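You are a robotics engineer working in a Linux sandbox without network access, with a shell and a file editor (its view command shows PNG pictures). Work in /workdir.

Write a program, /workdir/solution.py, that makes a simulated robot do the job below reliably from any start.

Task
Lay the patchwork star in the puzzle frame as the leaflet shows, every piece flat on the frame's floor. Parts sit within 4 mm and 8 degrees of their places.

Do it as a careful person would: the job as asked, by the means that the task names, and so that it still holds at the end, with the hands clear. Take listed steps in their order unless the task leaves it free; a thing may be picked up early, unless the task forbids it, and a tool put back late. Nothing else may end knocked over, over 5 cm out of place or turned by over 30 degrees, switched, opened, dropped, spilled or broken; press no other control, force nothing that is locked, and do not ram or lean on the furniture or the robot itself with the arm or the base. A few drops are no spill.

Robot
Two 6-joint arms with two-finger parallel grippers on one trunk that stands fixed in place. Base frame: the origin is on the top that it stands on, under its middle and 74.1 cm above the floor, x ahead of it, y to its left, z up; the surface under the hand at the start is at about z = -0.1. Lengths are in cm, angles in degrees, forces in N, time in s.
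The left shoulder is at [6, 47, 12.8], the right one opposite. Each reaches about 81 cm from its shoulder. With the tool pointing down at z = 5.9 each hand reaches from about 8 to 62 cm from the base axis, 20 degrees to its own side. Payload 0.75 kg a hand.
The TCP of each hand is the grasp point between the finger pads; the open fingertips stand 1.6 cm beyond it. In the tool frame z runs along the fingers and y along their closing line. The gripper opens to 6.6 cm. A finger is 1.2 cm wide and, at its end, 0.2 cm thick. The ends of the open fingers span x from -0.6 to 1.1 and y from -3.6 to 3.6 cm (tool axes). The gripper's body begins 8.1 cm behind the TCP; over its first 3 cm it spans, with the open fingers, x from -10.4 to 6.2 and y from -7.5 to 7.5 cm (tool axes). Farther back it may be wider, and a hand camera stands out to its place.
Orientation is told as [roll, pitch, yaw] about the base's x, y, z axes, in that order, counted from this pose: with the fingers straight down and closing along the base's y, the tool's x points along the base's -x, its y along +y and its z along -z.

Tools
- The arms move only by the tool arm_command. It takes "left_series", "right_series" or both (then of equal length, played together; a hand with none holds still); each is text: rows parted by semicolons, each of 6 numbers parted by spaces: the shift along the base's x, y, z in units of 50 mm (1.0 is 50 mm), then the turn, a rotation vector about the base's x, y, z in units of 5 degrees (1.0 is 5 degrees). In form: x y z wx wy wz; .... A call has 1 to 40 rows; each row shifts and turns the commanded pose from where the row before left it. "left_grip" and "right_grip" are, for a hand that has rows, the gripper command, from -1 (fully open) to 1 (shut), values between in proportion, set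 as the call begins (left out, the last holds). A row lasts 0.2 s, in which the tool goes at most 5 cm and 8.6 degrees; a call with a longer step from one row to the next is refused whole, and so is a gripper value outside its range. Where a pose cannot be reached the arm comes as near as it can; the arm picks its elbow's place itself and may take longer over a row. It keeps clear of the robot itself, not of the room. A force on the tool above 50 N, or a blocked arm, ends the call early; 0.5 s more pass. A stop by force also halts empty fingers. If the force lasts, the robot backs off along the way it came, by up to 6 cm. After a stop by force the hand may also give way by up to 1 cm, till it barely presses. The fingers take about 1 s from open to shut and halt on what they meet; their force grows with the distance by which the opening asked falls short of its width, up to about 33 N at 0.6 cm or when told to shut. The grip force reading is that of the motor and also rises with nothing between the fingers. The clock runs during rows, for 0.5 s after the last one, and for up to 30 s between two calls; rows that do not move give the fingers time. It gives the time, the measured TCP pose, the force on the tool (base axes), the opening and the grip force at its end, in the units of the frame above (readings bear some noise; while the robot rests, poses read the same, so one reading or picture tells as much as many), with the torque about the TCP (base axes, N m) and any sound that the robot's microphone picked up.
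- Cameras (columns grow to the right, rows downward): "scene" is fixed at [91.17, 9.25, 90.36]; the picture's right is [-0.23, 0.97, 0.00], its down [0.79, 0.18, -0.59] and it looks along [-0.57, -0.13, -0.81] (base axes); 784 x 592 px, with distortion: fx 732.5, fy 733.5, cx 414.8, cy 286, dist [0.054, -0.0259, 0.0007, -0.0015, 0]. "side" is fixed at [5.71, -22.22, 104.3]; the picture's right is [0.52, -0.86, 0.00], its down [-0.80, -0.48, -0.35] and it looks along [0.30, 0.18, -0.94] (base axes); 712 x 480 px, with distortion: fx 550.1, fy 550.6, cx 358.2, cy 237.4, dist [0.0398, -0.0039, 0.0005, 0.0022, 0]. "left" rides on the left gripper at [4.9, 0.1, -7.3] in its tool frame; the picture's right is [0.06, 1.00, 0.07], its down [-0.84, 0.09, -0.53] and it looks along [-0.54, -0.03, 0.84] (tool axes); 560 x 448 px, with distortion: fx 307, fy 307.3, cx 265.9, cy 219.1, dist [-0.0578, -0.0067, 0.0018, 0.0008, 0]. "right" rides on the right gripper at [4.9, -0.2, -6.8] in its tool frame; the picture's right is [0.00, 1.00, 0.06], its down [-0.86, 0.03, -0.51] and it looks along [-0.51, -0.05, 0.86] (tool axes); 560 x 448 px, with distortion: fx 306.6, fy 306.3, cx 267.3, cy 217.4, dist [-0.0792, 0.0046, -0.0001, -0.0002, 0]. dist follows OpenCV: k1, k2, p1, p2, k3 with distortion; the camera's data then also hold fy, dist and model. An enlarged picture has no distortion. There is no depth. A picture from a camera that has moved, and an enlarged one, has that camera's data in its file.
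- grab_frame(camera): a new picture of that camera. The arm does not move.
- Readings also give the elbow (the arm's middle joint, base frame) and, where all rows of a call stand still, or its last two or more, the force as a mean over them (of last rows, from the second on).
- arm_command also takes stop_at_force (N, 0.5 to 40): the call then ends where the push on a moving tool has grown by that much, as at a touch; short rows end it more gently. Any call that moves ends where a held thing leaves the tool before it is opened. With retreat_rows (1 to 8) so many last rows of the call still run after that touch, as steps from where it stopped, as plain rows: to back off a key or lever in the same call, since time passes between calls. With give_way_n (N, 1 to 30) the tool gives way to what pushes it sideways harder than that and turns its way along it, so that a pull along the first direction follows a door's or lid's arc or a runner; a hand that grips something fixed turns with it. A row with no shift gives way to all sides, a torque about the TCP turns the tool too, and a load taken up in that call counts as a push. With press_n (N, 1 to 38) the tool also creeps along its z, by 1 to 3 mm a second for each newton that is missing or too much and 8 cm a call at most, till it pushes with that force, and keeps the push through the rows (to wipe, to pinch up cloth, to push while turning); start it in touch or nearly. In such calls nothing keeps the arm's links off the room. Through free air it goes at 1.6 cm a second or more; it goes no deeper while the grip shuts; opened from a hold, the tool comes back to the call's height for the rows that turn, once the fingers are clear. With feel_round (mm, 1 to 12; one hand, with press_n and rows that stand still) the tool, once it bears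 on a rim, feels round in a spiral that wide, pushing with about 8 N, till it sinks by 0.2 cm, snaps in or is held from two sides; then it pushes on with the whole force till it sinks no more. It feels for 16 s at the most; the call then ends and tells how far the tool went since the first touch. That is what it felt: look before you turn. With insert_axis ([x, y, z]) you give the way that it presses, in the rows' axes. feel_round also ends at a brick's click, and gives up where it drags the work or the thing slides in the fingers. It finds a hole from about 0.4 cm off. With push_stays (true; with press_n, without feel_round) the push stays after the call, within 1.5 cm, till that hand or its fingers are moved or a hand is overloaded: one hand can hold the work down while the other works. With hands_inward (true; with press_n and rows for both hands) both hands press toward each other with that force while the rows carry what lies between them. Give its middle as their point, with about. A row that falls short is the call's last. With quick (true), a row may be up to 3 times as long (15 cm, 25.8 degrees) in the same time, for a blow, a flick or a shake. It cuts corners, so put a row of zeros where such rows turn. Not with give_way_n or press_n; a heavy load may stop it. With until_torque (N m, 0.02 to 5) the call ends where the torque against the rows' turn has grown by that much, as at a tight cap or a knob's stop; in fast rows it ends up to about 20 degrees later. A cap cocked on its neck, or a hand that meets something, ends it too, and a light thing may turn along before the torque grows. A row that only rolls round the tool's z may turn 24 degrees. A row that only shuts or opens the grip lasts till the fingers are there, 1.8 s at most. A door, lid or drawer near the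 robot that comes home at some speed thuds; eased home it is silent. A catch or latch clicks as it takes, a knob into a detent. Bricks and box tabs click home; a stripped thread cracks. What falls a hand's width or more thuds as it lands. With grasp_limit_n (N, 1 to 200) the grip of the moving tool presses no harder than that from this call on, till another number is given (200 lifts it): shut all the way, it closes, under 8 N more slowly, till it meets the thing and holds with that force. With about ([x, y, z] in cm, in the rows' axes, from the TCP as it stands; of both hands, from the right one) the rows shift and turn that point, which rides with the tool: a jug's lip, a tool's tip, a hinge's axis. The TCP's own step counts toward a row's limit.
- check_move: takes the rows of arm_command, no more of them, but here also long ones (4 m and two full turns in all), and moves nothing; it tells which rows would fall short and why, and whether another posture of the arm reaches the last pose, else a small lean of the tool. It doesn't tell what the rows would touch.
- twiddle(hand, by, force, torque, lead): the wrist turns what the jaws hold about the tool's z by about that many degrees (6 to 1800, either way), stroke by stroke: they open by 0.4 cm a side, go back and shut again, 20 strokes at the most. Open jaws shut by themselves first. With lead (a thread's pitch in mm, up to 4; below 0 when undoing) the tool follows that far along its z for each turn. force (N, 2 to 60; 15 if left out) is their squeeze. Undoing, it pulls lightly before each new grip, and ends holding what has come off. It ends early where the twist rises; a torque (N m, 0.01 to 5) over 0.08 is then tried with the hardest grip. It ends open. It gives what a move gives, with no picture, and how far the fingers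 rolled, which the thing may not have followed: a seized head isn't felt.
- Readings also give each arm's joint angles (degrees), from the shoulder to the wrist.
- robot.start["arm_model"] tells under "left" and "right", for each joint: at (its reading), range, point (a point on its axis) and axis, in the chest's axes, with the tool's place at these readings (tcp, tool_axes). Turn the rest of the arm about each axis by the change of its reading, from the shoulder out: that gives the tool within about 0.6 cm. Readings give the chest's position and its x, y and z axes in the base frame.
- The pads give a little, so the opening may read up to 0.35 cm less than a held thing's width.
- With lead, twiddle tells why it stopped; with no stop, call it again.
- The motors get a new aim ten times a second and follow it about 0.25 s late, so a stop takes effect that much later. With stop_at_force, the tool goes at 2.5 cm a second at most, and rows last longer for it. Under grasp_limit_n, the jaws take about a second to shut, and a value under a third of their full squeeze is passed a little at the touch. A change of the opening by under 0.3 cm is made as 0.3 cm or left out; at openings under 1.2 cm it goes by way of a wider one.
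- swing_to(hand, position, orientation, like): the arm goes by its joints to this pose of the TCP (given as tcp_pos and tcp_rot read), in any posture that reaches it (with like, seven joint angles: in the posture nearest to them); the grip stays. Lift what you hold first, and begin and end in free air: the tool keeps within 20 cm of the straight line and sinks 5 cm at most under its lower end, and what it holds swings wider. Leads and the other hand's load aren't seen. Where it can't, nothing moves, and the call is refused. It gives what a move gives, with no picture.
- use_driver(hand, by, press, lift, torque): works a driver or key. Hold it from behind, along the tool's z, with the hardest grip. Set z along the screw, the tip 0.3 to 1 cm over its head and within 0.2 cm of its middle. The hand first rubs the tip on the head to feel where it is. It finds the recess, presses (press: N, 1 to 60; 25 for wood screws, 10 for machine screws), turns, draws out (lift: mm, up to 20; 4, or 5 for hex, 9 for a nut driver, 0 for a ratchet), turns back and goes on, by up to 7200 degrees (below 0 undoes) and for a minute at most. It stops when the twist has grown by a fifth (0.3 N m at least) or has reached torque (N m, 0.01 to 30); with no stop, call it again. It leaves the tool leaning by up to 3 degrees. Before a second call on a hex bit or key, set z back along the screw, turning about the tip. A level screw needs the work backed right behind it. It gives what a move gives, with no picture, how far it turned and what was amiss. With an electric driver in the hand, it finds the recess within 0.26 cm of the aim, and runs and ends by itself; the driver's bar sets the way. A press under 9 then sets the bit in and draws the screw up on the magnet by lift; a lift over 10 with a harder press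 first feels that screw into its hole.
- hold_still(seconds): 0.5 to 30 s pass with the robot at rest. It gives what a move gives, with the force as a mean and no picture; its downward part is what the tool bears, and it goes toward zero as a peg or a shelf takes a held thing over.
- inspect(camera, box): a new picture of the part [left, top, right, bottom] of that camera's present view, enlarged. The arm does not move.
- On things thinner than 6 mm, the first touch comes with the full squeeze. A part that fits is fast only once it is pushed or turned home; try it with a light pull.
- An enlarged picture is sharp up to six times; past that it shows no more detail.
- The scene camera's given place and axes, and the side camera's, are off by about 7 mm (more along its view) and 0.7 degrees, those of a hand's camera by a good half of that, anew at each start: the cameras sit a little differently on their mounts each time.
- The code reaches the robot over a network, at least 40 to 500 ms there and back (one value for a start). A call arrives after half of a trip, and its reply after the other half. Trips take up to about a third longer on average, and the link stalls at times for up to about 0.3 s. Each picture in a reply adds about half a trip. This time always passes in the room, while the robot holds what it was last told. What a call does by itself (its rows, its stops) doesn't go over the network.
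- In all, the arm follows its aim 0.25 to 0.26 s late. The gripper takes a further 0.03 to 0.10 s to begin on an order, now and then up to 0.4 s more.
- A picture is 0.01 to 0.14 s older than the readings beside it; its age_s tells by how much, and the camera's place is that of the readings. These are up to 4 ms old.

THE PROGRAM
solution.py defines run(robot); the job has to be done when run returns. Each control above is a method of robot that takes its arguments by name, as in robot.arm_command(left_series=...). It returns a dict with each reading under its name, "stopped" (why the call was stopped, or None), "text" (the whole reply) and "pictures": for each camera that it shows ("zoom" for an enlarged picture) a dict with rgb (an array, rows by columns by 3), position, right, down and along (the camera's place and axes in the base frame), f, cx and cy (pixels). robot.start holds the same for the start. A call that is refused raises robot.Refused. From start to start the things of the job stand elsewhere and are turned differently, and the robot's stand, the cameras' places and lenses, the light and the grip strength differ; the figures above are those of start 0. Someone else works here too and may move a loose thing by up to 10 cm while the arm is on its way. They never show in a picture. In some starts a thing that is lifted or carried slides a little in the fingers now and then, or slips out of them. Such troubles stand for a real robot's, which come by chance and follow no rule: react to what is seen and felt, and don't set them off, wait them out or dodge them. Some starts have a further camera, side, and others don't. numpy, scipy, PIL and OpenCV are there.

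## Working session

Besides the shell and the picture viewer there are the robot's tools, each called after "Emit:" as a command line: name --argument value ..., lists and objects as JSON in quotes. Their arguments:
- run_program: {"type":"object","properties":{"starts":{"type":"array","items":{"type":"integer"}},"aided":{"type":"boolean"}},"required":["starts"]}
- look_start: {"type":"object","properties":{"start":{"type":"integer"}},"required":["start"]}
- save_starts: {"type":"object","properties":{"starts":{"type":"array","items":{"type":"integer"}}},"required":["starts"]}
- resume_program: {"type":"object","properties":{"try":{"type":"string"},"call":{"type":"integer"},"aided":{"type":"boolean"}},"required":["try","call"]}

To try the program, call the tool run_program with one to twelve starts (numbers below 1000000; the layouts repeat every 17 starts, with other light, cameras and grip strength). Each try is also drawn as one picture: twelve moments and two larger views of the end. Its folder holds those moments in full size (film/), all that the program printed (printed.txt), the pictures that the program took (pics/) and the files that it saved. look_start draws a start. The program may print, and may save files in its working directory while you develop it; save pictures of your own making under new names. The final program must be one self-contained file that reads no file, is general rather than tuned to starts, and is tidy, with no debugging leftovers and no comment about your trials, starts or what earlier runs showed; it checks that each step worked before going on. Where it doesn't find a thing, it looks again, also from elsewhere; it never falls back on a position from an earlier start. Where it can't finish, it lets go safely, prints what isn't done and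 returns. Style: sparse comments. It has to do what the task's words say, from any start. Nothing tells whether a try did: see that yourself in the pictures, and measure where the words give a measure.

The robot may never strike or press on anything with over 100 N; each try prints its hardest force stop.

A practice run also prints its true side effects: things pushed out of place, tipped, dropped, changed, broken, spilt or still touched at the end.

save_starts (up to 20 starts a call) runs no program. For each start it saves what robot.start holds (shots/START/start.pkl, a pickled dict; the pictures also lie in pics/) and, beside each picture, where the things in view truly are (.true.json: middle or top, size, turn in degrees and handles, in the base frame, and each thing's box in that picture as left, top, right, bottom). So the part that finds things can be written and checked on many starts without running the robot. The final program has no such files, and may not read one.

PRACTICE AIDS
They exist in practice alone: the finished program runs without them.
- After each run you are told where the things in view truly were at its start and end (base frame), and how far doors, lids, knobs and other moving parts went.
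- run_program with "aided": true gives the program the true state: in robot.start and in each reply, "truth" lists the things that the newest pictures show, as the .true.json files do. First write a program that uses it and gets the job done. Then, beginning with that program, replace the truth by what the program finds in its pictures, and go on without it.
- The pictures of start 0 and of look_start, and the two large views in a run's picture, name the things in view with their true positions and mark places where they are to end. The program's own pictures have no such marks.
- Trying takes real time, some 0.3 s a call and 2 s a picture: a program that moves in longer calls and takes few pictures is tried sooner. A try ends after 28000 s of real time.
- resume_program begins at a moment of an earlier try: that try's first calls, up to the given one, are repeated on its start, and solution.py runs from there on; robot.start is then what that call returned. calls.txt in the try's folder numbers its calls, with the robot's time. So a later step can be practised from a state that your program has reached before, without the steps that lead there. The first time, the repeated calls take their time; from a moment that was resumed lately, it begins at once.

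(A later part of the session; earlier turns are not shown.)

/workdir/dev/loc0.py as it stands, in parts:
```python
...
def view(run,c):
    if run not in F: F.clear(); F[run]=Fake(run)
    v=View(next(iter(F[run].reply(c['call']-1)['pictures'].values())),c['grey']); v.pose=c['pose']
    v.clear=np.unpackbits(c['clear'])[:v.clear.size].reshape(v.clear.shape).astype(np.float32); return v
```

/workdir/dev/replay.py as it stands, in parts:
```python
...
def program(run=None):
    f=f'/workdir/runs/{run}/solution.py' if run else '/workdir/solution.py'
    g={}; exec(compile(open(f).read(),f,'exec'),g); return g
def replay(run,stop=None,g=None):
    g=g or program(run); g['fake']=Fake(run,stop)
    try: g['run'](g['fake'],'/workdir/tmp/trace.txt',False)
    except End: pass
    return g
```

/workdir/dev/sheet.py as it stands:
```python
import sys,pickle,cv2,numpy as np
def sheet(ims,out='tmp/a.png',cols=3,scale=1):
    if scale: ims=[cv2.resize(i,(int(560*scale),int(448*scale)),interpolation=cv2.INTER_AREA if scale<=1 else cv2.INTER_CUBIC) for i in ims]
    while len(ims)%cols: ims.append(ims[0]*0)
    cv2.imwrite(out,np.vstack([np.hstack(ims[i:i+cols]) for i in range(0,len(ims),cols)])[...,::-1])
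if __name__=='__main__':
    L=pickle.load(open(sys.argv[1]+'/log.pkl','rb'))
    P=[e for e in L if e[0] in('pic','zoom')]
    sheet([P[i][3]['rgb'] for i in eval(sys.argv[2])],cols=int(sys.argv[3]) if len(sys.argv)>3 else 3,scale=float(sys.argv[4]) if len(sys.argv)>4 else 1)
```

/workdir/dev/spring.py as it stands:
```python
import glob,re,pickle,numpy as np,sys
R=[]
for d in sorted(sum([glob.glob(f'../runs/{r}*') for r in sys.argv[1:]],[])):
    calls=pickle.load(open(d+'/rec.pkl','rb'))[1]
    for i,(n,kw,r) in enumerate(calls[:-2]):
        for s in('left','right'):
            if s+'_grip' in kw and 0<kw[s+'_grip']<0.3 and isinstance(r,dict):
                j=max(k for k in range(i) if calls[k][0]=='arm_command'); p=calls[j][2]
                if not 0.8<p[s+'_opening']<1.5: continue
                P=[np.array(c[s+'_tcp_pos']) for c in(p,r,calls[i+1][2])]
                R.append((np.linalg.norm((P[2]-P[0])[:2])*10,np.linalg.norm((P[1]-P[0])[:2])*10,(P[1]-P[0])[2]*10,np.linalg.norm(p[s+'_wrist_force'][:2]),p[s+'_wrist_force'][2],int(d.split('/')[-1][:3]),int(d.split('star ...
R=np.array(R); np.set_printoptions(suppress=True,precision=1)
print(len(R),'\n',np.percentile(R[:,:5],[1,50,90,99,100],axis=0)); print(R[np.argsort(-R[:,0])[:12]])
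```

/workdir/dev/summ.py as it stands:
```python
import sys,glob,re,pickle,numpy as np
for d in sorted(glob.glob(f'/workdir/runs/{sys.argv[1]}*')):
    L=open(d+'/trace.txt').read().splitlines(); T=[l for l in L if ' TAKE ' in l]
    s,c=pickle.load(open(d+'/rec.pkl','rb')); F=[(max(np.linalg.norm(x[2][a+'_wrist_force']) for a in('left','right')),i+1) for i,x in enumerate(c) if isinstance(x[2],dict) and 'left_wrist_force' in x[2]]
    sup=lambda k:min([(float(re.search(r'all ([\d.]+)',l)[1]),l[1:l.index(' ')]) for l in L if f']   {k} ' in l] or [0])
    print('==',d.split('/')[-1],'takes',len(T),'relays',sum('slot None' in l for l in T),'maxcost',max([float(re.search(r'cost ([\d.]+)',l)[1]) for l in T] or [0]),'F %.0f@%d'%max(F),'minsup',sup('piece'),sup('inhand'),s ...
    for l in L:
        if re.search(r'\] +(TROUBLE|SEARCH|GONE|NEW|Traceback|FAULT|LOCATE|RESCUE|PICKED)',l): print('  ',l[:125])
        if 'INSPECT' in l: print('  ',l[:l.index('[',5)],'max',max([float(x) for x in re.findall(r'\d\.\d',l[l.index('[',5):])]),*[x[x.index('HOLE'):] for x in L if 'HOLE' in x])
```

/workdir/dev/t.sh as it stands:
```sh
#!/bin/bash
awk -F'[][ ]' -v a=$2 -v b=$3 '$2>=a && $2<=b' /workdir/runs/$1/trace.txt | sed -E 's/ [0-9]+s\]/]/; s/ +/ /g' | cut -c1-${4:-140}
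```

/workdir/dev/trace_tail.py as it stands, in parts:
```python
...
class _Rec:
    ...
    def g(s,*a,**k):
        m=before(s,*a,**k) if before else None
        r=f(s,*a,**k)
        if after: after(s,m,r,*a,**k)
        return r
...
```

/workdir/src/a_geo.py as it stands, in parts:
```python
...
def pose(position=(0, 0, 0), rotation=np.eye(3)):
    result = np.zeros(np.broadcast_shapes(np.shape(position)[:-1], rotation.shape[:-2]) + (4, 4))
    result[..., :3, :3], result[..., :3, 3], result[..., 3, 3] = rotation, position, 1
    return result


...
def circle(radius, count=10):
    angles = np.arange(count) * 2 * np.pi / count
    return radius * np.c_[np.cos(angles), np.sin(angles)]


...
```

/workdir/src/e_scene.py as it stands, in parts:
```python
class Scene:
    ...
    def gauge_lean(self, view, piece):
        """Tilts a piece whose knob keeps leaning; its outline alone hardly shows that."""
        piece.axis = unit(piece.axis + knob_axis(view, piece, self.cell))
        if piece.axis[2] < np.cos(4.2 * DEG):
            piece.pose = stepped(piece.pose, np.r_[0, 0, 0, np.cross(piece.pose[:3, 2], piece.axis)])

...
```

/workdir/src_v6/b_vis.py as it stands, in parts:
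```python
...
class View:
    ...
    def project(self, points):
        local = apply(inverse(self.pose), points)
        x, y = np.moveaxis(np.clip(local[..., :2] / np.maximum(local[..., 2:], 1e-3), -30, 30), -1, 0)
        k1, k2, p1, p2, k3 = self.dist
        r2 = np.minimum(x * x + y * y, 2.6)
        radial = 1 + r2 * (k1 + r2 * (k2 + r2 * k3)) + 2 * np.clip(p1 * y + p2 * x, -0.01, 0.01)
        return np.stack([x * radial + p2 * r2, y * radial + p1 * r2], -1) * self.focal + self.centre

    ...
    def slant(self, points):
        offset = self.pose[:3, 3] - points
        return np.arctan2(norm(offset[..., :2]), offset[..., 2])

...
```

Emit:
run_program --starts '[22,29,33,36,39,41]' --aided true

```text
start 22: the program ran to its end; ended at 2067 s after 1013 calls; force stops 0; side effects: none; picture: runs/027_start22/film.png
truly, at the start (base frame, cm): puzzle frame middle [35.2, -15.5, 0.9], turned -90.0 degrees; large square middle [38.5, -38.7, 1.7], turned 172.0 degrees; red triangle middle [34.1, 23.7, 1.7], turned -169.0 degrees; red triangle middle [39.7, 15.9, 1.7], turned 131.0 degrees; red triangle middle [31.4, 9.8, 1.7], turned 72.0 degrees; red triangle middle [41.1, -53.5, 1.7], turned 81.0 degrees; blue triangle middle [16.9, 5.0, 1.2], turned -35.0 degrees; blue triangle middle [38.8, 24.0, 1.7], turned 134.0 degrees; blue triangle middle [46.3, 15.2, 1.7], turned 144.0 degrees; blue triangle middle [40.6, -49.3, 1.7], turned -128.0 degrees; large triangle middle [13.0, -30.5, 1.2], turned -51.0 degrees; large triangle middle [19.8, -52.8, 1.7], turned 153.0 degrees; large triangle middle [25.8, -36.7, 1.7], turned 55.0 degrees; large triangle middle [25.6, -51.9, 1.7], turned 114.0 degrees; small square middle [44.6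, 4.7, 1.7], turned 114.0 degrees; small square middle [37.5, 7.7, 1.7], turned 22.0 degrees
truly, at the end (base frame, cm): puzzle frame middle [35.2, -15.9, 0.9], turned -90.0 degrees; large square middle [35.2, -15.9, 2.6], turned 91.0 degrees; red triangle middle [42.0, -13.5, 2.6], turned -90.0 degrees; red triangle middle [32.9, -9.1, 2.6], turned 2.0 degrees; red triangle middle [28.5, -18.2, 2.6], turned 90.0 degrees; red triangle middle [37.6, -22.6, 2.6], turned -179.0 degrees; blue triangle middle [42.0, -18.2, 2.6], turned 1.0 degrees; blue triangle middle [37.5, -9.1, 2.6], turned 90.0 degrees; blue triangle middle [28.4, -13.6, 2.6], turned 180.0 degrees; blue triangle middle [33.1, -22.7, 2.6], turned -90.0 degrees; large triangle middle [44.1, -15.9, 2.6], turned -45.0 degrees; large triangle middle [35.4, -24.8, 2.6], turned -135.0 degrees; large triangle middle [35.2, -6.9, 2.6], turned 45.0 degrees; large triangle middle [26.3, -16.1, 2.6], turned 135.0 degrees; small square middle [42.0, -22.6, 2.6], turned 0.0 degrees; small square middle [41.9, -9.1, 2.6], turned 0.0 degrees
The star is laid.
truth max [2.29 0.67 0.   2.  ]

start 29: the program ran to its end; ended at 2132 s after 1135 calls; force stops 0; side effects: none; picture: runs/027_start29/film.png
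truly, at the start (base frame, cm): puzzle frame middle [41.5, -9.2, 0.1], turned -106.0 degrees; large square middle [47.0, -34.2, 0.9], turned 25.0 degrees; red triangle middle [27.7, 32.7, 0.9], turned 127.0 degrees; red triangle middle [40.8, 29.6, 0.9], turned -116.0 degrees; red triangle middle [48.3, 13.5, 0.9], turned -137.0 degrees; red triangle middle [51.0, -49.4, 0.9], turned -67.0 degrees; blue triangle middle [29.8, 13.9, 0.9], turned 46.0 degrees; blue triangle middle [37.3, 23.7, 0.9], turned 168.0 degrees; blue triangle middle [47.5, 21.6, 0.9], turned -161.0 degrees; blue triangle middle [51.5, -41.0, 0.9], turned -82.0 degrees; large triangle middle [14.5, -23.1, 0.4], turned 136.0 degrees; large triangle middle [29.8, -47.8, 0.9], turned 111.0 degrees; large triangle middle [37.2, -34.3, 0.9], turned -154.0 degrees; large triangle middle [36.0, -46.5, 0.9], turned 161.0 degrees; small square middle [29.0, 21.5, 0.9], turned 9.0 degrees; small square middle [36.7, 13.5, 0.9], turned 75.0 degrees
truly, at the end (base frame, cm): puzzle frame middle [40.5, -9.4, 0.1], turned -106.0 degrees; large square middle [40.5, -9.5, 1.7], turned -16.0 degrees; red triangle middle [33.7, -9.8, 1.7], turned 75.0 degrees; red triangle middle [47.3, -9.0, 1.7], turned -105.0 degrees; red triangle middle [40.1, -2.6, 1.7], turned -16.0 degrees; red triangle middle [40.9, -16.1, 1.7], turned 164.0 degrees; blue triangle middle [46.0, -13.3, 1.7], turned -16.0 degrees; blue triangle middle [35.0, -5.5, 1.7], turned 165.0 degrees; blue triangle middle [44.1, -4.0, 1.7], turned 73.0 degrees; blue triangle middle [36.7, -15.0, 1.7], turned -106.0 degrees; large triangle middle [32.4, -7.2, 1.7], turned 120.0 degrees; large triangle middle [42.7, -1.2, 1.7], turned 29.0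 degrees; large triangle middle [38.2, -17.5, 1.7], turned -151.0 degrees; large triangle middle [48.6, -11.8, 1.7], turned -61.0 degrees; small square middle [32.6, -13.8, 1.7], turned -16.0 degrees; small square middle [36.1, -1.5, 1.7], turned 74.0 degrees
The star is laid.
truth max [2.06 0.24 0.   1.  ]

start 33: the program ran to its end; ended at 2016 s after 964 calls; force stops 0; side effects: none; picture: runs/027_start33/film.png
truly, at the start (base frame, cm): puzzle frame middle [37.1, -4.1, 1.0], turned 17.0 degrees; large square middle [40.5, -32.6, 1.8], turned -121.0 degrees; red triangle middle [27.5, 35.7, 1.8], turned -47.0 degrees; red triangle middle [37.0, 24.1, 1.8], turned -163.0 degrees; red triangle middle [42.9, 16.4, 1.8], turned -88.0 degrees; red triangle middle [36.4, 18.9, 1.8], turned -17.0 degrees; blue triangle middle [28.5, 18.6, 1.8], turned 26.0 degrees; blue triangle middle [37.0, 31.0, 1.8], turned -175.0 degrees; blue triangle middle [44.0, 26.0, 1.8], turned -60.0 degrees; blue triangle middle [44.0, -43.2, 1.8], turned -145.0 degrees; large triangle middle [21.1, -35.4, 1.8], turned 108.0 degrees; large triangle middle [25.2, -48.7, 1.8], turned 1.0 degrees; large triangle middle [29.9, -31.3, 1.8], turned 66.0 degrees; large triangle middle [30.0, -47.2, 1.8], turned 144.0 degrees; small square middle [12.3, 16.4, 1.3], turned 60.0 degrees; small square middle [37.5, -45.6, 1.8], turned 32.0 degrees
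truly, at the end (base frame, cm): puzzle frame middle [36.6, -3.6, 1.0], turned 16.0 degrees; large square middle [36.6, -3.6, 2.6], turned -164.0 degrees; red triangle middle [40.2, -9.2, 2.6], turned -165.0 degrees; red triangle middle [31.0, -7.5, 2.6], turned 106.0 degrees; red triangle middle [42.3, 0.2, 2.6], turned -73.0 degrees; red triangle middle [32.7, 1.9, 2.6], turned 16.0 degrees; blue triangle middle [43.4, -3.9, 2.6], turned 15.0 degrees; blue triangle middle [29.9, -3.2, 2.6], turned -164.0 degrees; blue triangle middle [37.0, 3.2, 2.6], turned 105.0 degrees; blue triangle middle [36.2, -10.4, 2.6], turned -74.0 degrees; large triangle middle [28.5, -5.9, 2.6], turned 151.0 degrees; large triangle middle [44.8, -1.3, 2.6], turned -29.0 degrees; large triangle middle [34.1, 4.5, 2.6], turned 61.0 degrees; large triangle middle [38.8, -11.8, 2.6], turned -119.0 degrees; small square middle [28.7, 0.8, 2.6], turned 16.0 degrees; small square middle [32.2, -11.5, 2.6], turned 16.0 degrees
The star is laid.
truth max [2.18 0.26 0.   1.  ]

start 36: the program ran to its end; ended at 1698 s after 894 calls; force stops 0; side effects: none; picture: runs/027_start36/film.png
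truly, at the start (base frame, cm): puzzle frame middle [32.8, -2.3, 0.8], turned -85.0 degrees; large square middle [44.2, -30.2, 1.6], turned 94.0 degrees; red triangle middle [26.3, 20.1, 1.6], turned -95.0 degrees; red triangle middle [44.5, 28.8, 1.6], turned -171.0 degrees; red triangle middle [46.7, 18.8, 1.6], turned -171.0 degrees; red triangle middle [47.8, -45.3, 1.6], turned 99.0 degrees; blue triangle middle [27.8, 35.8, 1.6], turned -16.0 degrees; blue triangle middle [33.8, 36.7, 1.6], turned -171.0 degrees; blue triangle middle [35.9, 25.5, 1.6], turned 135.0 degrees; blue triangle middle [47.8, -38.7, 1.6], turned -78.0 degrees; large triangle middle [26.7, -31.4, 1.6], turned 122.0 degrees; large triangle middle [25.2, -41.8, 1.6], turned 143.0 degrees; large triangle middle [37.1, -28.7, 1.6], turned -47.0 degrees; large triangle middle [36.1, -42.6, 1.6], turned -40.0 degrees; small square middle [26.3, 27.5, 1.6], turned -40.0 degrees; small square middle [38.5, 17.1, 1.6], turned 27.0 degrees
truly, at the end (base frame, cm): puzzle frame middle [32.5, -1.5, 0.8], turned -85.0 degrees; large square middle [32.5, -1.5, 2.7], turned 94.0 degrees; red triangle middle [29.3, 5.6, 2.7], turned 5.0 degrees; red triangle middle [25.4, -4.5, 2.7], turned 95.0 degrees; red triangle middle [39.6, 1.3, 2.7], turned -85.0 degrees; red triangle middle [35.6, -8.7, 2.7], turned -174.0 degrees; blue triangle middle [40.0, -3.4, 2.7], turned 4.0 degrees; blue triangle middle [25.0, 0.3, 2.7], turned -176.0 degrees; blue triangle middle [34.4, 6.1, 2.7], turned 93.0 degrees; blue triangle middle [30.5, -9.1, 2.7], turned -85.0 degrees; large triangle middle [31.5, 8.2, 2.7], turned 50.0 degrees; large triangle middle [22.8, -2.3, 2.7], turned 140.0 degrees; large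 triangle middle [33.2, -11.2, 2.7], turned -130.0 degrees; large triangle middle [42.2, -0.8, 2.7], turned -40.0 degrees; small square middle [24.6, 5.2, 2.7], turned 5.0 degrees; small square middle [39.2, 6.3, 2.7], turned 4.0 degrees
The star is laid.
truth max [2.88 0.85 0.   2.  ]

start 39: the program ran to its end; ended at 1850 s after 1058 calls; force stops 0; side effects: none; picture: runs/027_start39/film.png
truly, at the start (base frame, cm): puzzle frame middle [35.2, -15.5, 0.9], turned -90.0 degrees; large square middle [38.5, -38.7, 1.7], turned 172.0 degrees; red triangle middle [34.1, 23.7, 1.7], turned -169.0 degrees; red triangle middle [39.7, 15.9, 1.7], turned 131.0 degrees; red triangle middle [31.4, 9.8, 1.7], turned 72.0 degrees; red triangle middle [41.1, -53.5, 1.7], turned 81.0 degrees; blue triangle middle [16.9, 5.0, 1.2], turned -35.0 degrees; blue triangle middle [38.8, 24.0, 1.7], turned 134.0 degrees; blue triangle middle [46.3, 15.2, 1.7], turned 144.0 degrees; blue triangle middle [40.6, -49.3, 1.7], turned -128.0 degrees; large triangle middle [13.0, -30.5, 1.2], turned -51.0 degrees; large triangle middle [19.8, -52.8, 1.7], turned 153.0 degrees; large triangle middle [25.8, -36.7, 1.7], turned 55.0 degrees; large triangle middle [25.6, -51.9, 1.7], turned 114.0 degrees; small square middle [44.6, 4.7, 1.7], turned 114.0 degrees; small square middle [37.5, 7.7, 1.7], turned 22.0 degrees
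truly, at the end (base frame, cm): puzzle frame middle [35.4, -14.9, 0.9], turned -90.0 degrees; large square middle [35.4, -15.0, 2.6], turned 90.0 degrees; red triangle middle [42.2, -12.5, 2.6], turned -90.0 degrees; red triangle middle [33.3, -8.1, 2.6], turned 0.0 degrees; red triangle middle [28.6, -17.2, 2.6], turned 91.0 degrees; red triangle middle [37.8, -21.7, 2.6], turned -180.0 degrees; blue triangle middle [42.2, -17.2, 2.6], turned 0.0 degrees; blue triangle middle [28.7, -12.7, 2.6], turned -180.0 degrees; blue triangle middle [37.8, -8.2, 2.6], turned 90.0 degrees; blue triangle middle [33.1, -21.7, 2.6], turned -90.0 degrees; large triangle middle [44.4, -15.0, 2.6], turned -45.0 degrees; large triangle middle [35.3, -23.9, 2.6], turned -135.0 degrees; large triangle middle [35.6, -6.0, 2.6], turned 45.0 degrees; large triangle middle [26.5, -15.0, 2.6], turned 135.0 degrees; small square middle [42.2, -21.7, 2.6], turned 0.0 degrees; small square middle [42.2, -8.2, 2.6], turned 0.0 degrees
The star is laid.
truth max [2.29 0.67 0.   1.  ]

start 41: the program ran to its end; ended at 2291 s after 1010 calls; force stops 0; side effects: none; picture: runs/027_start41/film.png
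truly, at the start (base frame, cm): puzzle frame middle [25.9, 6.8, 0.5], turned 8.0 degrees; large square middle [43.8, -24.5, 1.2], turned 66.0 degrees; red triangle middle [39.8, 28.3, 1.2], turned 25.0 degrees; red triangle middle [39.4, 35.7, 1.2], turned 177.0 degrees; red triangle middle [33.0, 45.8, 1.2], turned 45.0 degrees; red triangle middle [36.4, -38.3, 1.2], turned 67.0 degrees; blue triangle middle [26.5, 44.3, 1.2], turned 100.0 degrees; blue triangle middle [25.1, 29.3, 1.2], turned -177.0 degrees; blue triangle middle [31.7, -34.7, 1.2], turned -176.0 degrees; blue triangle middle [32.6, 36.3, 1.2], turned 117.0 degrees; large triangle middle [27.2, -16.4, 1.2], turned -28.0 degrees; large triangle middle [20.1, -26.8, 1.2], turned 143.0 degrees; large triangle middle [32.0, -20.0, 1.2], turned 114.0 degrees; large triangle middle [26.2, -29.4, 1.2], turned 113.0 degrees; small square middle [27.2, 36.0, 1.2], turned -96.0 degrees; small square middle [33.0, 30.2, 1.2], turned 22.0 degrees
truly, at the end (base frame, cm): puzzle frame middle [25.8, 6.8, 0.5], turned 9.0 degrees; large square middle [25.8, 6.7, 2.1], turned -171.0 degrees; red triangle middle [31.9, 10.1, 2.1], turned -80.0 degrees; red triangle middle [29.2, 0.7, 2.1], turned -171.0 degrees; red triangle middle [22.6, 13.0, 2.1], turned 10.0 degrees; red triangle middle [19.7, 3.5, 2.1], turned 100.0 degrees; blue triangle middle [27.0, 13.7, 2.1], turned 99.0 degrees; blue triangle middle [18.9, 7.9, 2.1], turned -171.0 degrees; blue triangle middle [24.9, 0.0, 2.1], turned -81.0 degrees; blue triangle middle [32.7, 5.5, 2.1], turned 9.0 degrees; large triangle middle [27.4, -1.8, 2.1], turned -126.0 degrees; large triangle middle [17.3, 5.4, 2.1], turned 144.0 degrees; large triangle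 middle [34.4, 8.3, 2.1], turned -35.0 degrees; large triangle middle [24.5, 15.4, 2.1], turned 54.0 degrees; small square middle [18.3, 12.2, 2.1], turned -81.0 degrees; small square middle [31.2, 14.3, 2.1], turned 9.0 degrees
The star is laid.
truth max [2.58 0.61 0.   1.  ]
```

```bash
cd /workdir && python dev/summ.py 027 | cut -c1-200; grep -h "LEAN\|RELAX\|BLOCKED" runs/027*/trace.txt | cut -c1-120 | head -70
```

```text
== 027_start22 takes 27 relays 3 maxcost 2.58 F 13@870 minsup (0.94, '847') (0.81, '506') (0.78, '378') first red pieces 17 [1013 2067s] real 2538 cpu 57 pics 203
   [595 1201s] FAULT mislaid 11 [-3.  -1.4  0.  -0.  -0.  -2.1]
   [836 1695s] FAULT mislaid 13 [ 6.6 -1.3 -0.   0.  -0.   4. ]
   [882 1766s] TROUBLE the piece does not go down into its place
   [907 1831s] INSPECT False  max 1.9 HOLE 0.5 HOLE 1.1 HOLE 1.2 HOLE 1.0 HOLE 1.0 HOLE 1.1
   [1011 2058s] INSPECT True  max 2.2 HOLE 0.5 HOLE 1.1 HOLE 1.2 HOLE 1.0 HOLE 1.0 HOLE 1.1
== 027_start29 takes 31 relays 5 maxcost 3.48 F 10@1023 minsup (0.64, '172') (0.54, '176') (0.9, '489') first red pieces 17 [1135 2132s] real 2606 cpu 62 pics 209
   [640 1194s] FAULT mislaid 11 [-0.3 -3.9 -0.  -0.   0.   0.4]
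   [1050 1982s] FAULT mislaid 15 [-4.  -2.2  0.  -0.  -0.   0.1]
   [1133 2122s] INSPECT True  max 2.4 HOLE 0.8 HOLE 0.7 HOLE 0.9 HOLE 1.1
== 027_start33 takes 26 relays 2 maxcost 2.55 F 8@177 minsup (0.88, '874') (0.88, '674') (0.82, '698') first red pieces 17 [964 2015s] real 2481 cpu 52 pics 188
   [547 1111s] FAULT mislaid 11 [-4.7 -2.9  0.   0.  -0.   0.2]
   [592 1202s] TROUBLE the piece is not where it was
   [599 1225s]   NEW red (32.01 34.89 1.48 y-46 t0.1)
   [599 1225s]   GONE red (26.83 35.64 1.50 y-47 t0.1)
   [705 1447s] TROUBLE the piece does not go down into its place
   [733 1536s] INSPECT False  max 2.0 HOLE 0.6 HOLE 1.2 HOLE 1.4 HOLE 1.3
   [824 1719s] FAULT mislaid 13 [ 2.8  0.2 -0.  -0.   0.   0.3]
   [962 2006s] INSPECT True  max 2.4 HOLE 0.6 HOLE 1.2 HOLE 1.4 HOLE 1.3
== 027_start36 takes 23 relays 0 maxcost 1.67 F 10@406 minsup (0.95, '539') (0.89, '107') (0.93, '350') first red pieces 17 [894 1698s] real 2172 cpu 54 pics 182
   [524 1005s] FAULT mislaid 10 [-2.2  4.8 -0.   0.  -0.   0.1]
   [714 1344s] FAULT mislaid 15 [-4.5  2.6  0.  -0.  -0.  -0.2]
   [777 1434s] TROUBLE the piece does not go down into its place
   [804 1503s] INSPECT False  max 2.6 HOLE 1.0 HOLE 1.4 HOLE 1.4 HOLE 1.4
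   [891 1687s] INSPECT True  max 2.2 HOLE 1.0 HOLE 1.4 HOLE 1.4 HOLE 1.4
== 027_start39 takes 28 relays 2 maxcost 2.65 F 10@120 minsup (0.98, '102') (0.88, '735') (0.91, '789') first red pieces 16 [1058 1850s] real 2360 cpu 57 pics 204
   [226 448s] SEARCH white [ 21.14 -52.93   0.98]
   [230 464s]   NEW white (21.04 -52.75 1.01 y152 t0.1)
   [620 1066s] FAULT mislaid 8 [-0.3 -4.4  0.  -0.  -0.  -0.1]
   [766 1322s] TROUBLE the piece is not where it was
   [773 1342s]   NEW blue (33.80 24.64 0.75 y133 t0.0)
   [773 1342s]   GONE blue (39.72 23.83 0.84 y134 t0.0)
   [814 1406s] FAULT mislaid 13 [ 2.6 -1.7  0.  -0.  -0.   0.9]
   [937 1602s] TROUBLE the piece does not go down into its place
   [965 1669s] INSPECT False  max 2.4 HOLE 1.1 HOLE 0.5 HOLE 0.8 HOLE 1.6 HOLE 1.4
   [1055 1840s] INSPECT True  max 2.5 HOLE 1.1 HOLE 0.5 HOLE 0.8 HOLE 1.6 HOLE 1.4
== 027_start41 takes 25 relays 0 maxcost 2.54 F 14@810 minsup (0.82, '459') (0.87, '324') (0.0, '198') first red pieces 17 [1010 2290s] real 2769 cpu 58 pics 200
   [65 209s] TROUBLE the piece is not where it was
   [73 235s]   GONE green (33.47 30.38 0.81 y22 t0.0)
   [73 235s]   NEW green (31.98 27.66 0.56 y25 t0.1)
   [190 491s] TROUBLE the left arm was stopped: stopped in row 9 (left hand): the held thing left the tool; the commanded pose i
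   [204 538s]   LOCATE green [40.88 47.75  0.57] (40.30 46.46 0.53 y-156 t2.6) vs truth [ 8.9  31.96 -1.17] 15.6 tilt 0
   [212 562s]   LOCATE green [40.8  47.96  0.58] (40.26 46.35 0.48 y-155 t1.3) vs truth [ 8.86 31.85 -1.21] 16.7 tilt 0
   [347 846s] FAULT mislaid 5 [ 3.3  0.1  0.  -0.  -0.  -0.3]
   [742 1660s] FAULT mislaid 15 [-4.   2.9  0.1  0.   0.   0. ]
   [881 1946s] TROUBLE the piece does not go down into its place
   [910 2038s] INSPECT False  max 2.9 HOLE 1.5 HOLE 1.3 HOLE 1.2
   [1007 2278s] INSPECT True  max 2.6 HOLE 1.5 HOLE 1.3 HOLE 1.2
[129 306s]   RELAX [-3.1 -1.6  3.2] [-0.  -0.  -0.1 -0.1  0.   0.1]
[236 528s]   RELAX [-3.5  4.6  4.9] [-0.6 -0.2 -0.5 -0.1  0.1  0.1]
[279 599s]   RELAX [-0.1  3.2  1.5] [ 0.4  0.3 -0.2  0.1 -0.1  0. ]
[302 638s]   RELAX [3.9 2.7 8.7] [-0.9 -0.8  0.1 -0.   0.3 -0.2]
[348 721s]   RELAX [-3.5  1.8  0. ] [ 0.  -0.4 -0.1 -0.1  0.1  0. ]
[424 857s]   RELAX [ 4.7 -5.3 -0.3] [ 0.2  0.4 -0.2  0.  -0.1 -0.4]
[451 908s]   RELAX [3.4 1.9 7. ] [-0.2 -0.3 -1.5 -0.  -0.1  0. ]
[552 1114s]   RELAX [ 1.   1.6 -2.7] [-0.4  1.2 -0.2  0.3  0.1 -0.1]
[698 1390s]   RELAX [ 3.2 -0.4  3.6] [-0.4 -0.4  0.1 -0.2  0.1 -0. ]
[727 1459s]   RELAX [-2.4  0.3 -1.9] [-0.   0.1  0.  -0.1 -0.1 -0.1]
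[768 1539s]   RELAX [-2.   2.9  0.1] [-0.  -0.  -0.3  0.1  0.   0. ]
[798 1613s]   RELAX [ 0.1  2.3 -2.3] [ 0.   0.1  0.1  0.   0.  -0. ]
[860 1740s] BLOCKED [ 1.3  0.1  4.2  0.4 -0.6 -0. ]
[872 1756s] BLOCKED [ 1.2  0.5  3.8  0.5 -0.6 -0.1]
[880 1764s] BLOCKED [ 1.3  1.1  2.4  0.5 -0.5 -0. ]
[946 1907s]   RELAX [ 6.7 -4.4  5.4] [ 0.   0.2  0.1  0.  -0.  -0. ]
[91 230s]   RELAX [ 5.6 -6.5  4.1] [ 0.1 -0.1 -0.  -0.   0.  -0. ]
[155 344s]   RELAX [-5.9  3.2  3.8] [ 0.2 -0.1 -0.2 -0.   0.   0. ]
[218 464s]   RELAX [-4.8  2.9 -1. ] [-0.1 -0.1  0.  -0.1  0.  -0. ]
[335 681s]   RELAX [-2.5  1.2  1.9] [ 0.4  0.4 -0.3  0.2 -0.2  0.4]
[397 780s]   RELAX [ 0.3  0.9 -3.2] [ 0.1  0.2 -0.2  0.2 -0.1  0. ]
[419 817s]   RELAX [-2.6  1.7  0.3] [-0.1 -0.  -0.   0.   0.1 -0. ]
[442 856s]   RELAX [ 2.9 -0.9  3.4] [0. 0. 0. 0. 0. 0.]
[468 893s]   RELAX [2.8 0.2 4.3] [ 0.1  0.1  0.   0.  -0.  -0.2]
[507 958s]   RELAX [ 3.  -2.6  2.9] [-0.2 -0.1 -0.5 -0.  -0.1  0. ]
[558 1039s]   RELAX [1.3 1.5 3.4] [ 0.4 -0.5 -1.  -0.1 -0.3 -0. ]
[594 1104s]   RELAX [ 2.7 -1.1  5. ] [-0.  -0.4 -1.7  0.1 -0.1  0. ]
[635 1184s]   RELAX [-2.9  1.5 -3.9] [-0.2  0.1  0.9  0.   0.1  0. ]
[664 1238s]   RELAX [-1.7  2.3 -1.5] [-0.8  0.2  0.1  0.   0.3 -0.1]
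[705 1312s]   RELAX [ 3.5 -1.4  1.2] [-0.1 -0.1 -1.1 -0.  -0.1 -0. ]
[776 1455s]   RELAX [-2.5 -0.2 -3.5] [-0.6 -0.9  0.1 -0.3  0.2  0.1]
[811 1513s]   RELAX [-1.8 -1.7 -2.6] [ 0.7  0.2 -0.7  0.1 -0.2  0. ]
[850 1580s]   RELAX [-4.  -2.8 -3.9] [0.  0.8 0.2 0.2 0.  0.1]
[877 1635s]   RELAX [-2.8  5.9  1. ] [-0.   0.2 -1.   0.1 -0.1 -0.2]
[905 1696s]   RELAX [ 2.9 -3.4  2.5] [ 0.2  0.4  0.1  0.1 -0.  -0. ]
[910 1706s]   LEAN blue (36.25 -14.02 1.26 y-105 t0.0) [-3.3  1.6]
[912 1708s]   LEAN blue (36.26 -14.02 1.26 y-105 t0.0) [-3.6  1.8]
[928 1733s]   LEAN blue (36.24 -14.04 1.26 y-105 t0.0) [-3.7  1.9]
[1045 1973s]   RELAX [ 3.1  2.1 -5.9] [-0.6  0.6 -0.3  0.2  0.2  0. ]
[1090 2043s] BLOCKED [-0.7 -0.3  2.   0.5 -0.3  0. ]
[1101 2054s] BLOCKED [-0.8 -1.   0.  -0.1  0.3  0. ]
[1122 2081s]   LEAN blue (36.18 -14.02 1.26 y-105 t0.0) [-3.5  0.7]
[1126 2094s]   LEAN blue (45.00 -13.42 1.25 y-15 t4.3) [ 1.2 -4.1]
[1129 2109s]   LEAN blue (45.01 -13.44 1.25 y-15 t4.6) [ 1.3 -4.5]
[1131 2116s]   LEAN blue (45.07 -13.53 1.25 y-15 t0.0) [ 0.3 -3.5]
[1133 2122s]   LEAN blue (36.13 -14.02 1.25 y-105 t0.0) [-3.1  0.3]
[97 242s]   RELAX [-6.3 -4.3  2.2] [-0.  -0.1  0.1 -0.   0.  -0. ]
[158 365s]   RELAX [ 3.8 -2.4 -0.8] [-0.3  0.4 -0.3  0.1  0.1 -0. ]
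[190 429s]   RELAX [ 6.3  5.  -0.7] [ 0.   0.1 -0.  -0.  -0.   0. ]
[233 509s]   RELAX [-2.  -0.8 -2.2] [ 0.2 -0.1 -0.  -0.  -0.1  0.1]
[261 566s]   RELAX [-6.8 -6.   5.9] [ 0.  -0.  -0.8 -0.4 -0.2  0. ]
[303 648s]   RELAX [ 5.9 -4.8 -0.2] [-0.2  0.4 -0.4  0.1  0.  -0. ]
[343 719s]   RELAX [-7.3  5.1 -3.4] [-0.1 -0.   0.1 -0.  -0.   0. ]
[390 821s]   RELAX [ -0.   -2.6 -13.9] [-0.4 -0.8 -0.4 -0.4  0.1  0.1]
[443 916s]   RELAX [ 4.  -3.5 -1.6] [-0.1  0.1 -0.3  0.  -0.1  0.1]
[464 961s]   RELAX [0.8 3.7 3.5] [-0.3  0.1 -0.7  0.1  0.   0.5]
[542 1100s]   RELAX [ 3.1  3.1 -2.8] [-0.4  0.7 -0.3  0.2  0.1 -0. ]
[580 1173s]   RELAX [-6.2 -4.3  5.7] [ 0.1 -0.3 -0.4 -0.1 -0.2 -0.1]
[653 1348s]   RELAX [ 7.2 -4.3  2.4] [-0.1  0.1 -0.1  0.1  0.1 -0.1]
[685 1423s] BLOCKED [-0.7  0.   0.4  0.   0.1 -0.1]
[695 1435s] BLOCKED [-0.6 -0.4  3.1  0.   0.1 -0. ]
[702 1444s] BLOCKED [-1.1  1.1  0.4  0.4  0.3 -0.1]
[749 1567s]   RELAX [4.  2.3 0.4] [ 0.  -0.3 -0.4 -0.3 -0.2  0. ]
[819 1708s]   RELAX [-0.5  0.1 -3.5] [-0.8  1.5  0.1  0.3  0.1  0. ]
[856 1784s]   RELAX [ 6.  -0.7  7.4] [-1.3 -0.9 -3.  -0.1  0.2 -0.1]
[877 1820s]   RELAX [ 3.4 -1.6 -2. ] [-0.1  0.  -0.  -0.  -0.  -0. ]
[907 1888s]   RELAX [7.3 6.5 2.1] [ 0.   0.1 -0.1  0.   0.   0.1]
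[910 1892s]   RELAX [3.7 2.6 3.4] [-0.1 -0.  -1.7 -0.1 -0.   0.1]
[86 211s]   RELAX [7.7 5.  3.6] [ 0.1  0.2 -0.5 -0.1 -0.   0. ]
[121 277s]   RELAX [-7.5 -2.8  0.1] [ 0.1 -0.7 -0.  -0.2 -0.1 -0.1]
```

```bash
cd /workdir/dev && python spring.py 027 | tail -15; python spring.py 026 | tail -8
```

```text
 [ 3.5  1.5  0.2  4.4  3.3]
 [ 5.7  2.3  1.   7.   5.1]
 [ 6.1  2.5  1.7 10.2  6. ]]
[[   6.1    1.4   -2.1    0.5    1.8   27.    39.   427. ]
 [   5.8    0.9   -0.1   10.2   -0.8   27.    36.   406. ]
 [   5.6    1.2   -0.9    5.6   -1.4   27.    39.   567. ]
 [   4.7    1.    -0.2    4.1   -0.5   27.    39.  1037. ]
 [   4.7    1.     0.1    2.6    0.2   27.    39.   495. ]
 [   4.5    0.4    0.     2.2    5.    27.    39.   681. ]
 [   4.5    1.4   -1.2    4.     0.4   27.    41.   589. ]
 [   3.9    2.1   -1.9    6.7   -0.4   27.    41.   173. ]
 [   3.9    0.2    0.     1.8    1.2   27.    39.   874. ]
 [   3.8    1.9   -1.3    0.9    0.5   27.    22.   663. ]
 [   3.8    1.7    0.2    2.5    0.4   27.    29.   315. ]
 [   3.7    0.4   -0.4    3.5   -0.8   27.    29.   877. ]]
 [  15.4    0.3    0.     5.2    0.7   26.    36.   129. ]
 [  14.4    0.4    0.4    5.    -2.4   26.    36.    93. ]
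 [  14.     0.9    0.2    4.2   -0.7   26.    36.   284. ]
 [  13.8    7.6    0.3    2.9   -1.6   26.    33.   445. ]
 [  12.2    0.2   -1.6    8.2   -0.2   26.    36.   358. ]
 [  11.4    7.9   -0.2    3.4   -0.4   26.    36.   167. ]
 [  11.1    0.9    0.     4.3   -0.9   26.    36.   539. ]
 [  10.6    7.7    0.5    1.7   -0.4   26.    36.   210. ]]
```

```bash
cd /workdir; grep -c LEAN runs/027*/trace.txt; grep -h "LEAN" runs/027_start{22,33,36,39,41}/trace.txt | cut -c1-120 | head -40; dev/t.sh 027_start29 1112 1135 150 | head -40; cat dev/belief.py; ls dev
```

```text
runs/027_start22/trace.txt:0
runs/027_start29/trace.txt:8
runs/027_start33/trace.txt:0
runs/027_start36/trace.txt:1
runs/027_start39/trace.txt:0
runs/027_start41/trace.txt:0
[847 1578s]   LEAN blue (25.85 1.37 2.23 y-175 t0.0) [0.8 3. ]
[1113] settle True 2 [ 0.3 0.5 -0.5 0.3 0.1 -0. ] [0.4, 1.3, 0.5]
[1114] inhand all 0.99 [-0. -0.1 -0. 0.1 -0. 0. ] knob [-0.6 0.3 -0.8] axis [ 2.1 -0.2]
[1114] frame r True sup 1.00 n18 sides 2 all 1.00 n257 [ 0.1 -0.1 -0.2 -0. 0. -0. ] cell 4.206 (40.33 -9.28 1.01 y75 t0.0)
[1115] settle True 1 [-0.1 0.8 -0.5 0.3 0.3 -0. ] [2.0, 1.7, 0.3]
[1117] settle True 0 [ 1.1 0.8 4.1 0.4 -0.4 -0.2] [-0.6, -0.9, -1.0]
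[1120] frame r True sup 1.00 n99 sides 3 all 0.97 n680 [-0. -0.1 0.4 -0. -0.1 -0.1] cell 4.206 (40.32 -9.29 1.01 y75 t0.0)
[1120] LAID yellow moved [-0.1 -0.6 -1.5 0.3 0.4 -0.1] off [1.29 0.02 0.04 0.1 ] from aim 1.3 clear -82.4 open 0 known 17 vs truth [-0.16 0.08 -0.06] 
[1122] frame r True sup 1.00 n89 sides 3 all 0.96 n587 [-0.5 0.3 0.4 -0. -0. 0. ] cell 4.206 (40.34 -9.29 1.01 y75 t0.0)
[1122] LEAN blue (36.18 -14.02 1.26 y-105 t0.0) [-3.5 0.7]
[1124] frame r True sup 1.00 n139 sides 4 all 0.93 n692 [ 0. -0.4 0.2 0. 0. 0. ] cell 4.206 (40.33 -9.29 1.00 y75 t0.0)
[1126] frame r True sup 1.00 n96 sides 3 all 0.98 n632 [-0.2 -0.1 0.3 0.1 -0.3 -0.1] cell 4.206 (40.33 -9.28 1.00 y75 t0.0)
[1126] LEAN blue (45.00 -13.42 1.25 y-15 t4.3) [ 1.2 -4.1]
[1129] frame r True sup 1.00 n138 sides 4 all 0.98 n683 [ 0.2 0.2 -0.4 -0. 0. 0.1] cell 4.206 (40.33 -9.28 1.00 y75 t0.0)
[1129] LEAN blue (45.01 -13.44 1.25 y-15 t4.6) [ 1.3 -4.5]
[1131] frame r True sup 1.00 n105 sides 3 all 0.98 n572 [-0.4 -0.5 -0.1 0. -0. 0.1] cell 4.206 (40.33 -9.27 1.00 y75 t0.0)
[1131] LEAN blue (45.07 -13.53 1.25 y-15 t0.0) [ 0.3 -3.5]
[1133] frame r True sup 1.00 n93 sides 3 all 0.99 n590 [ 0.2 0.3 0.1 0. 0.1 -0. ] cell 4.206 (40.33 -9.27 1.00 y75 t0.0)
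[1133] LEAN blue (36.13 -14.02 1.25 y-105 t0.0) [-3.1 0.3]
[1133] INSPECT True [1.4, 1.1, 1.1, 0.7, 0.5, 1.0, 1.3, 1.1, 1.2, 0.9, 2.1, 1.3, 2.3, 0.9, 1.1, 2.4, 1.4]
[1135] TRUTH 15 [1. 1.7 1.7 1.9 1.1 1.3 1.4 2.1 1.3 0.9 1.8 0.4 1. 1.1 1.1] max [2.06 0.24 0. 1. ]
[1135] real 2606 cpu 62 pics 209
"""belief.py RUN x y half call...: rectified crops with the believed outlines"""
import sys
from replay import *
from sheet import sheet
run=sys.argv[1]; x,y,h=map(float,sys.argv[2:5]); calls=[int(c) for c in sys.argv[5:]]
g=program(run); look=g['Arm'].look; cmd=g['Arm']._command; V=[]; ims=[]
def lk(s):
    v=look(s)
    if g['fake'].i in calls: V.append((g['fake'].i,v,s))
    return v
def cm(s,*a,**k):
    while V:
        i,v,arm=V.pop(); job=g['_G']['job']; sc=job.scene; z=sc.resting_height(sc.frame.pose); N=260
        G=g['Grid']((x-h,y-h),(x+h-1e-6,y+h-1e-6),h/N).points[::-1,::-1]; P=np.dstack([G,np.full(G.shape[:2],z)])
        im=cv2.remap(v.rgb,v.project(P).astype(np.float32),None,cv2.INTER_CUBIC).clip(0,255).astype(np.uint8); cv2.putText(im,'%d eye %s'%(i,v.pose[:3,3].round(0)),(3,15),0,.5,(255,0,255),1)
        for p in sc.pieces+([g['Body'](job.held.kind,arm.pose@job.held.pose)] if job.held else []):
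            q=v.on_level(v.project(g['apply'](p.pose,g['raised'](p.outline)*sc.cell)),z)[:,:2]
            q=(G[0,0]-q)[:,::-1]*N/h
            cv2.polylines(im,[np.round(q*16).astype(np.int32)],True,(0,255,255) if p in sc.pieces else (255,0,255),1,cv2.LINE_AA,4)
        ims.append(im)
    return cmd(s,*a,**k)
g['Arm'].look=lk; g['Arm']._command=cm; replay(run,max(calls)+1,g)
sheet(ims,'../tmp/a.png',cols=min(3,len(ims)),scale=0)
__pycache__
an1.py
an2.py
an3.py
an4.py
an5.py
an6.py
an7.py
base.py
belief.py
bias.py
build.sh
colors.py
colstat.py
desc.py
drops.py
dumpk.py
dumpw.py
e_.py
ed.py
faults.py
faults2.py
fing.py
grab_loc.py
heldcases.py
heldev.py
heldtry.py
hooks.py
k2.py
k3.py
kin.py
kn.py
ktest.py
load.py
loc0.py
loc1.py
loc2.py
loc3.py
loc4.py
locnew.py
meas.py
montage.py
pics.py
plan3.py
plansim.py
prep.py
replay.py
resume.py
s_.py
sheet.py
show.py
spring.py
summ.py
surp.py
t.sh
takecases.py
trace_tail.py
traj.py
w2.py
watch.py
wind.py
x39.py
x_.py
```

```bash
cd /workdir/dev && cat kn.py; cat replay.py; ls -la ../tmp/*.pkl | tail
```

```text
def knob_lean(view, body, cell):
    """The lean of a piece's knob against this pose, from where the picture shows the rim of its top."""
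    leans = Grid((-0.33, -0.33), (0.34, 0.34), 0.015).points.reshape(-1, 2)
    rings = np.array([raised(circle(KNOB_RADIUS * scale, 24)) for scale in (0.7, 0.88, 1.12)])
    points = apply(body.pose, (raised(leans, 1)[:, None] * KNOB_HEIGHT + rings[:, None]) * cell)
    top, inner, outer = view.colours(sample(view.rgb, view.project(points)))
    scores = (np.sqrt(norm(inner - outer)) - norm(top - top.mean(1, keepdims=True)) + 0.2 * likeness(top, "knob")+0.15*top[...,0]).mean(1)
    _G['q']=scores.max(),scores.max()-scores[norm(leans)<0.04].max()
    return leans[scores.argmax()]
"""replay(run, stop) re-runs a recorded try offline up to call `stop`; returns the program's globals."""
import glob,pickle,cv2,numpy as np
class End(BaseException): pass
class Fake:
    class Refused(Exception): pass
    def __init__(s,run,stop=None):
        s.dir=f'/workdir/runs/{run}'; s.start,s.calls=pickle.load(open(s.dir+'/rec.pkl','rb')); s.i=0; s.stop=stop or len(s.calls)
        files=sorted([f for f in glob.glob(s.dir+'/pics/*.png') if '/000_' not in f],key=lambda f:int(f.split('/')[-1].split('_')[0]))
        idx=[i for i,c in enumerate(s.calls) if isinstance(c[2],dict) and c[2]['pictures']]
        s.files=dict(zip(idx,files)); s.complete=len(idx)==len(files)
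    def reply(s,i):
        r=dict(s.calls[i][2]); r['pictures']={c:dict(p,rgb=cv2.imdecode(p['png'],1) if 'png' in p else cv2.imread(s.files[i])[...,::-1].copy()) for c,p in r['pictures'].items()}; return r
    def __getattr__(s,name):
        def f(**kw):
            if s.i>=s.stop: raise End()
            c=s.calls[s.i]; s.i+=1
            if c[0]!=name: print('diverged at',s.i); raise End()
            if isinstance(c[2],str): raise s.Refused(c[2])
            return s.reply(s.i-1)
        return f
def program(run=None):
    f=f'/workdir/runs/{run}/solution.py' if run else '/workdir/solution.py'
    g={}; exec(compile(open(f).read(),f,'exec'),g); return g
def replay(run,stop=None,g=None):
    g=g or program(run); g['fake']=Fake(run,stop)
    try: g['run'](g['fake'],'/workdir/tmp/trace.txt',False)
    except End: pass
    return g
-rw-r--r-- 1 agent agent     83294 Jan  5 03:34 ../tmp/w_025_start42.pkl
-rw-r--r-- 1 agent agent     73255 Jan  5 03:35 ../tmp/w_025_start44.pkl
-rw-r--r-- 1 agent agent     98501 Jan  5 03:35 ../tmp/w_025_start49.pkl
-rw-r--r-- 1 agent agent     83312 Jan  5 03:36 ../tmp/w_026_start22.pkl
-rw-r--r-- 1 agent agent     86568 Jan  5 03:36 ../tmp/w_026_start29.pkl
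-rw-r--r-- 1 agent agent     86474 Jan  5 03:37 ../tmp/w_026_start33.pkl
-rw-r--r-- 1 agent agent     90042 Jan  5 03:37 ../tmp/w_026_start36.pkl
-rw-r--r-- 1 agent agent     93593 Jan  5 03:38 ../tmp/w_026_start39.pkl
-rw-r--r-- 1 agent agent     93650 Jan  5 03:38 ../tmp/w_026_start41.pkl
-rw-r--r-- 1 agent agent   2538573 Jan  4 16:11 ../tmp/wind016.pkl
```

```bash
cd /workdir/dev && rm -f ../tmp/a.png && cat > kv.py <<'EOF'
import sys
from replay import *
from sheet import sheet
run=sys.argv[1]; g=program(run); ka=g['knob_axis']; ims=[]; A=[]
def k(view,body,cell):
    r=ka(view,body,cell); ang=np.degrees(np.arccos(r[2])); A.append(ang)
    if ang>3.5 and r is not body.axis:
        ap=g['apply']; ring=lambda ax:view.project(body.pose[:3,3]+(ax/ax[2]*g['KNOB_HEIGHT']+g['raised'](g['circle'](g['KNOB_RADIUS'],24)))*cell)
        c=ring(np.array([0,0,1.])).mean(0); S=5; h=32
        M=np.array([[S,0,-S*(c[0]-h)],[0,S,-S*(c[1]-h)]])
        im=cv2.warpAffine(view.rgb,M,(2*h*S,2*h*S),flags=cv2.INTER_CUBIC).clip(0,255).astype(np.uint8)
        for ax,col in((np.array([0,0,1.]),(0,255,0)),(r,(255,0,255))):
            for p in (ring(ax)-c+h)*S: cv2.circle(im,tuple(int(x) for x in p),1,col,-1)
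        q=(view.project(ap(body.pose,g['raised'](body.outline)*cell))-c+h)*S
        cv2.polylines(im,[q.astype(np.int32)],True,(0,255,255),1)
        cv2.putText(im,'%d %.1f sl%.0f'%(g['fake'].i,ang,np.degrees(view.slant(body.pose[None,:3,3])[0])),(3,15),0,.5,(255,0,255),1); ims.append(im)
    return r
g['knob_axis']=k; replay(run,None,g); print(len(A),np.percentile(A,[50,90,99,100]),len(ims))
sheet(ims[-16:],'../tmp/a.png',cols=4,scale=0)
EOF
time python kv.py 027_start29
```

```text
The star is laid.
truth max [2.06 0.24 0.   1.  ]
251 [0.87 2.58 4.5  6.89] 10
real	0m57.489s
user	0m59.330s
sys	0m0.512s
```

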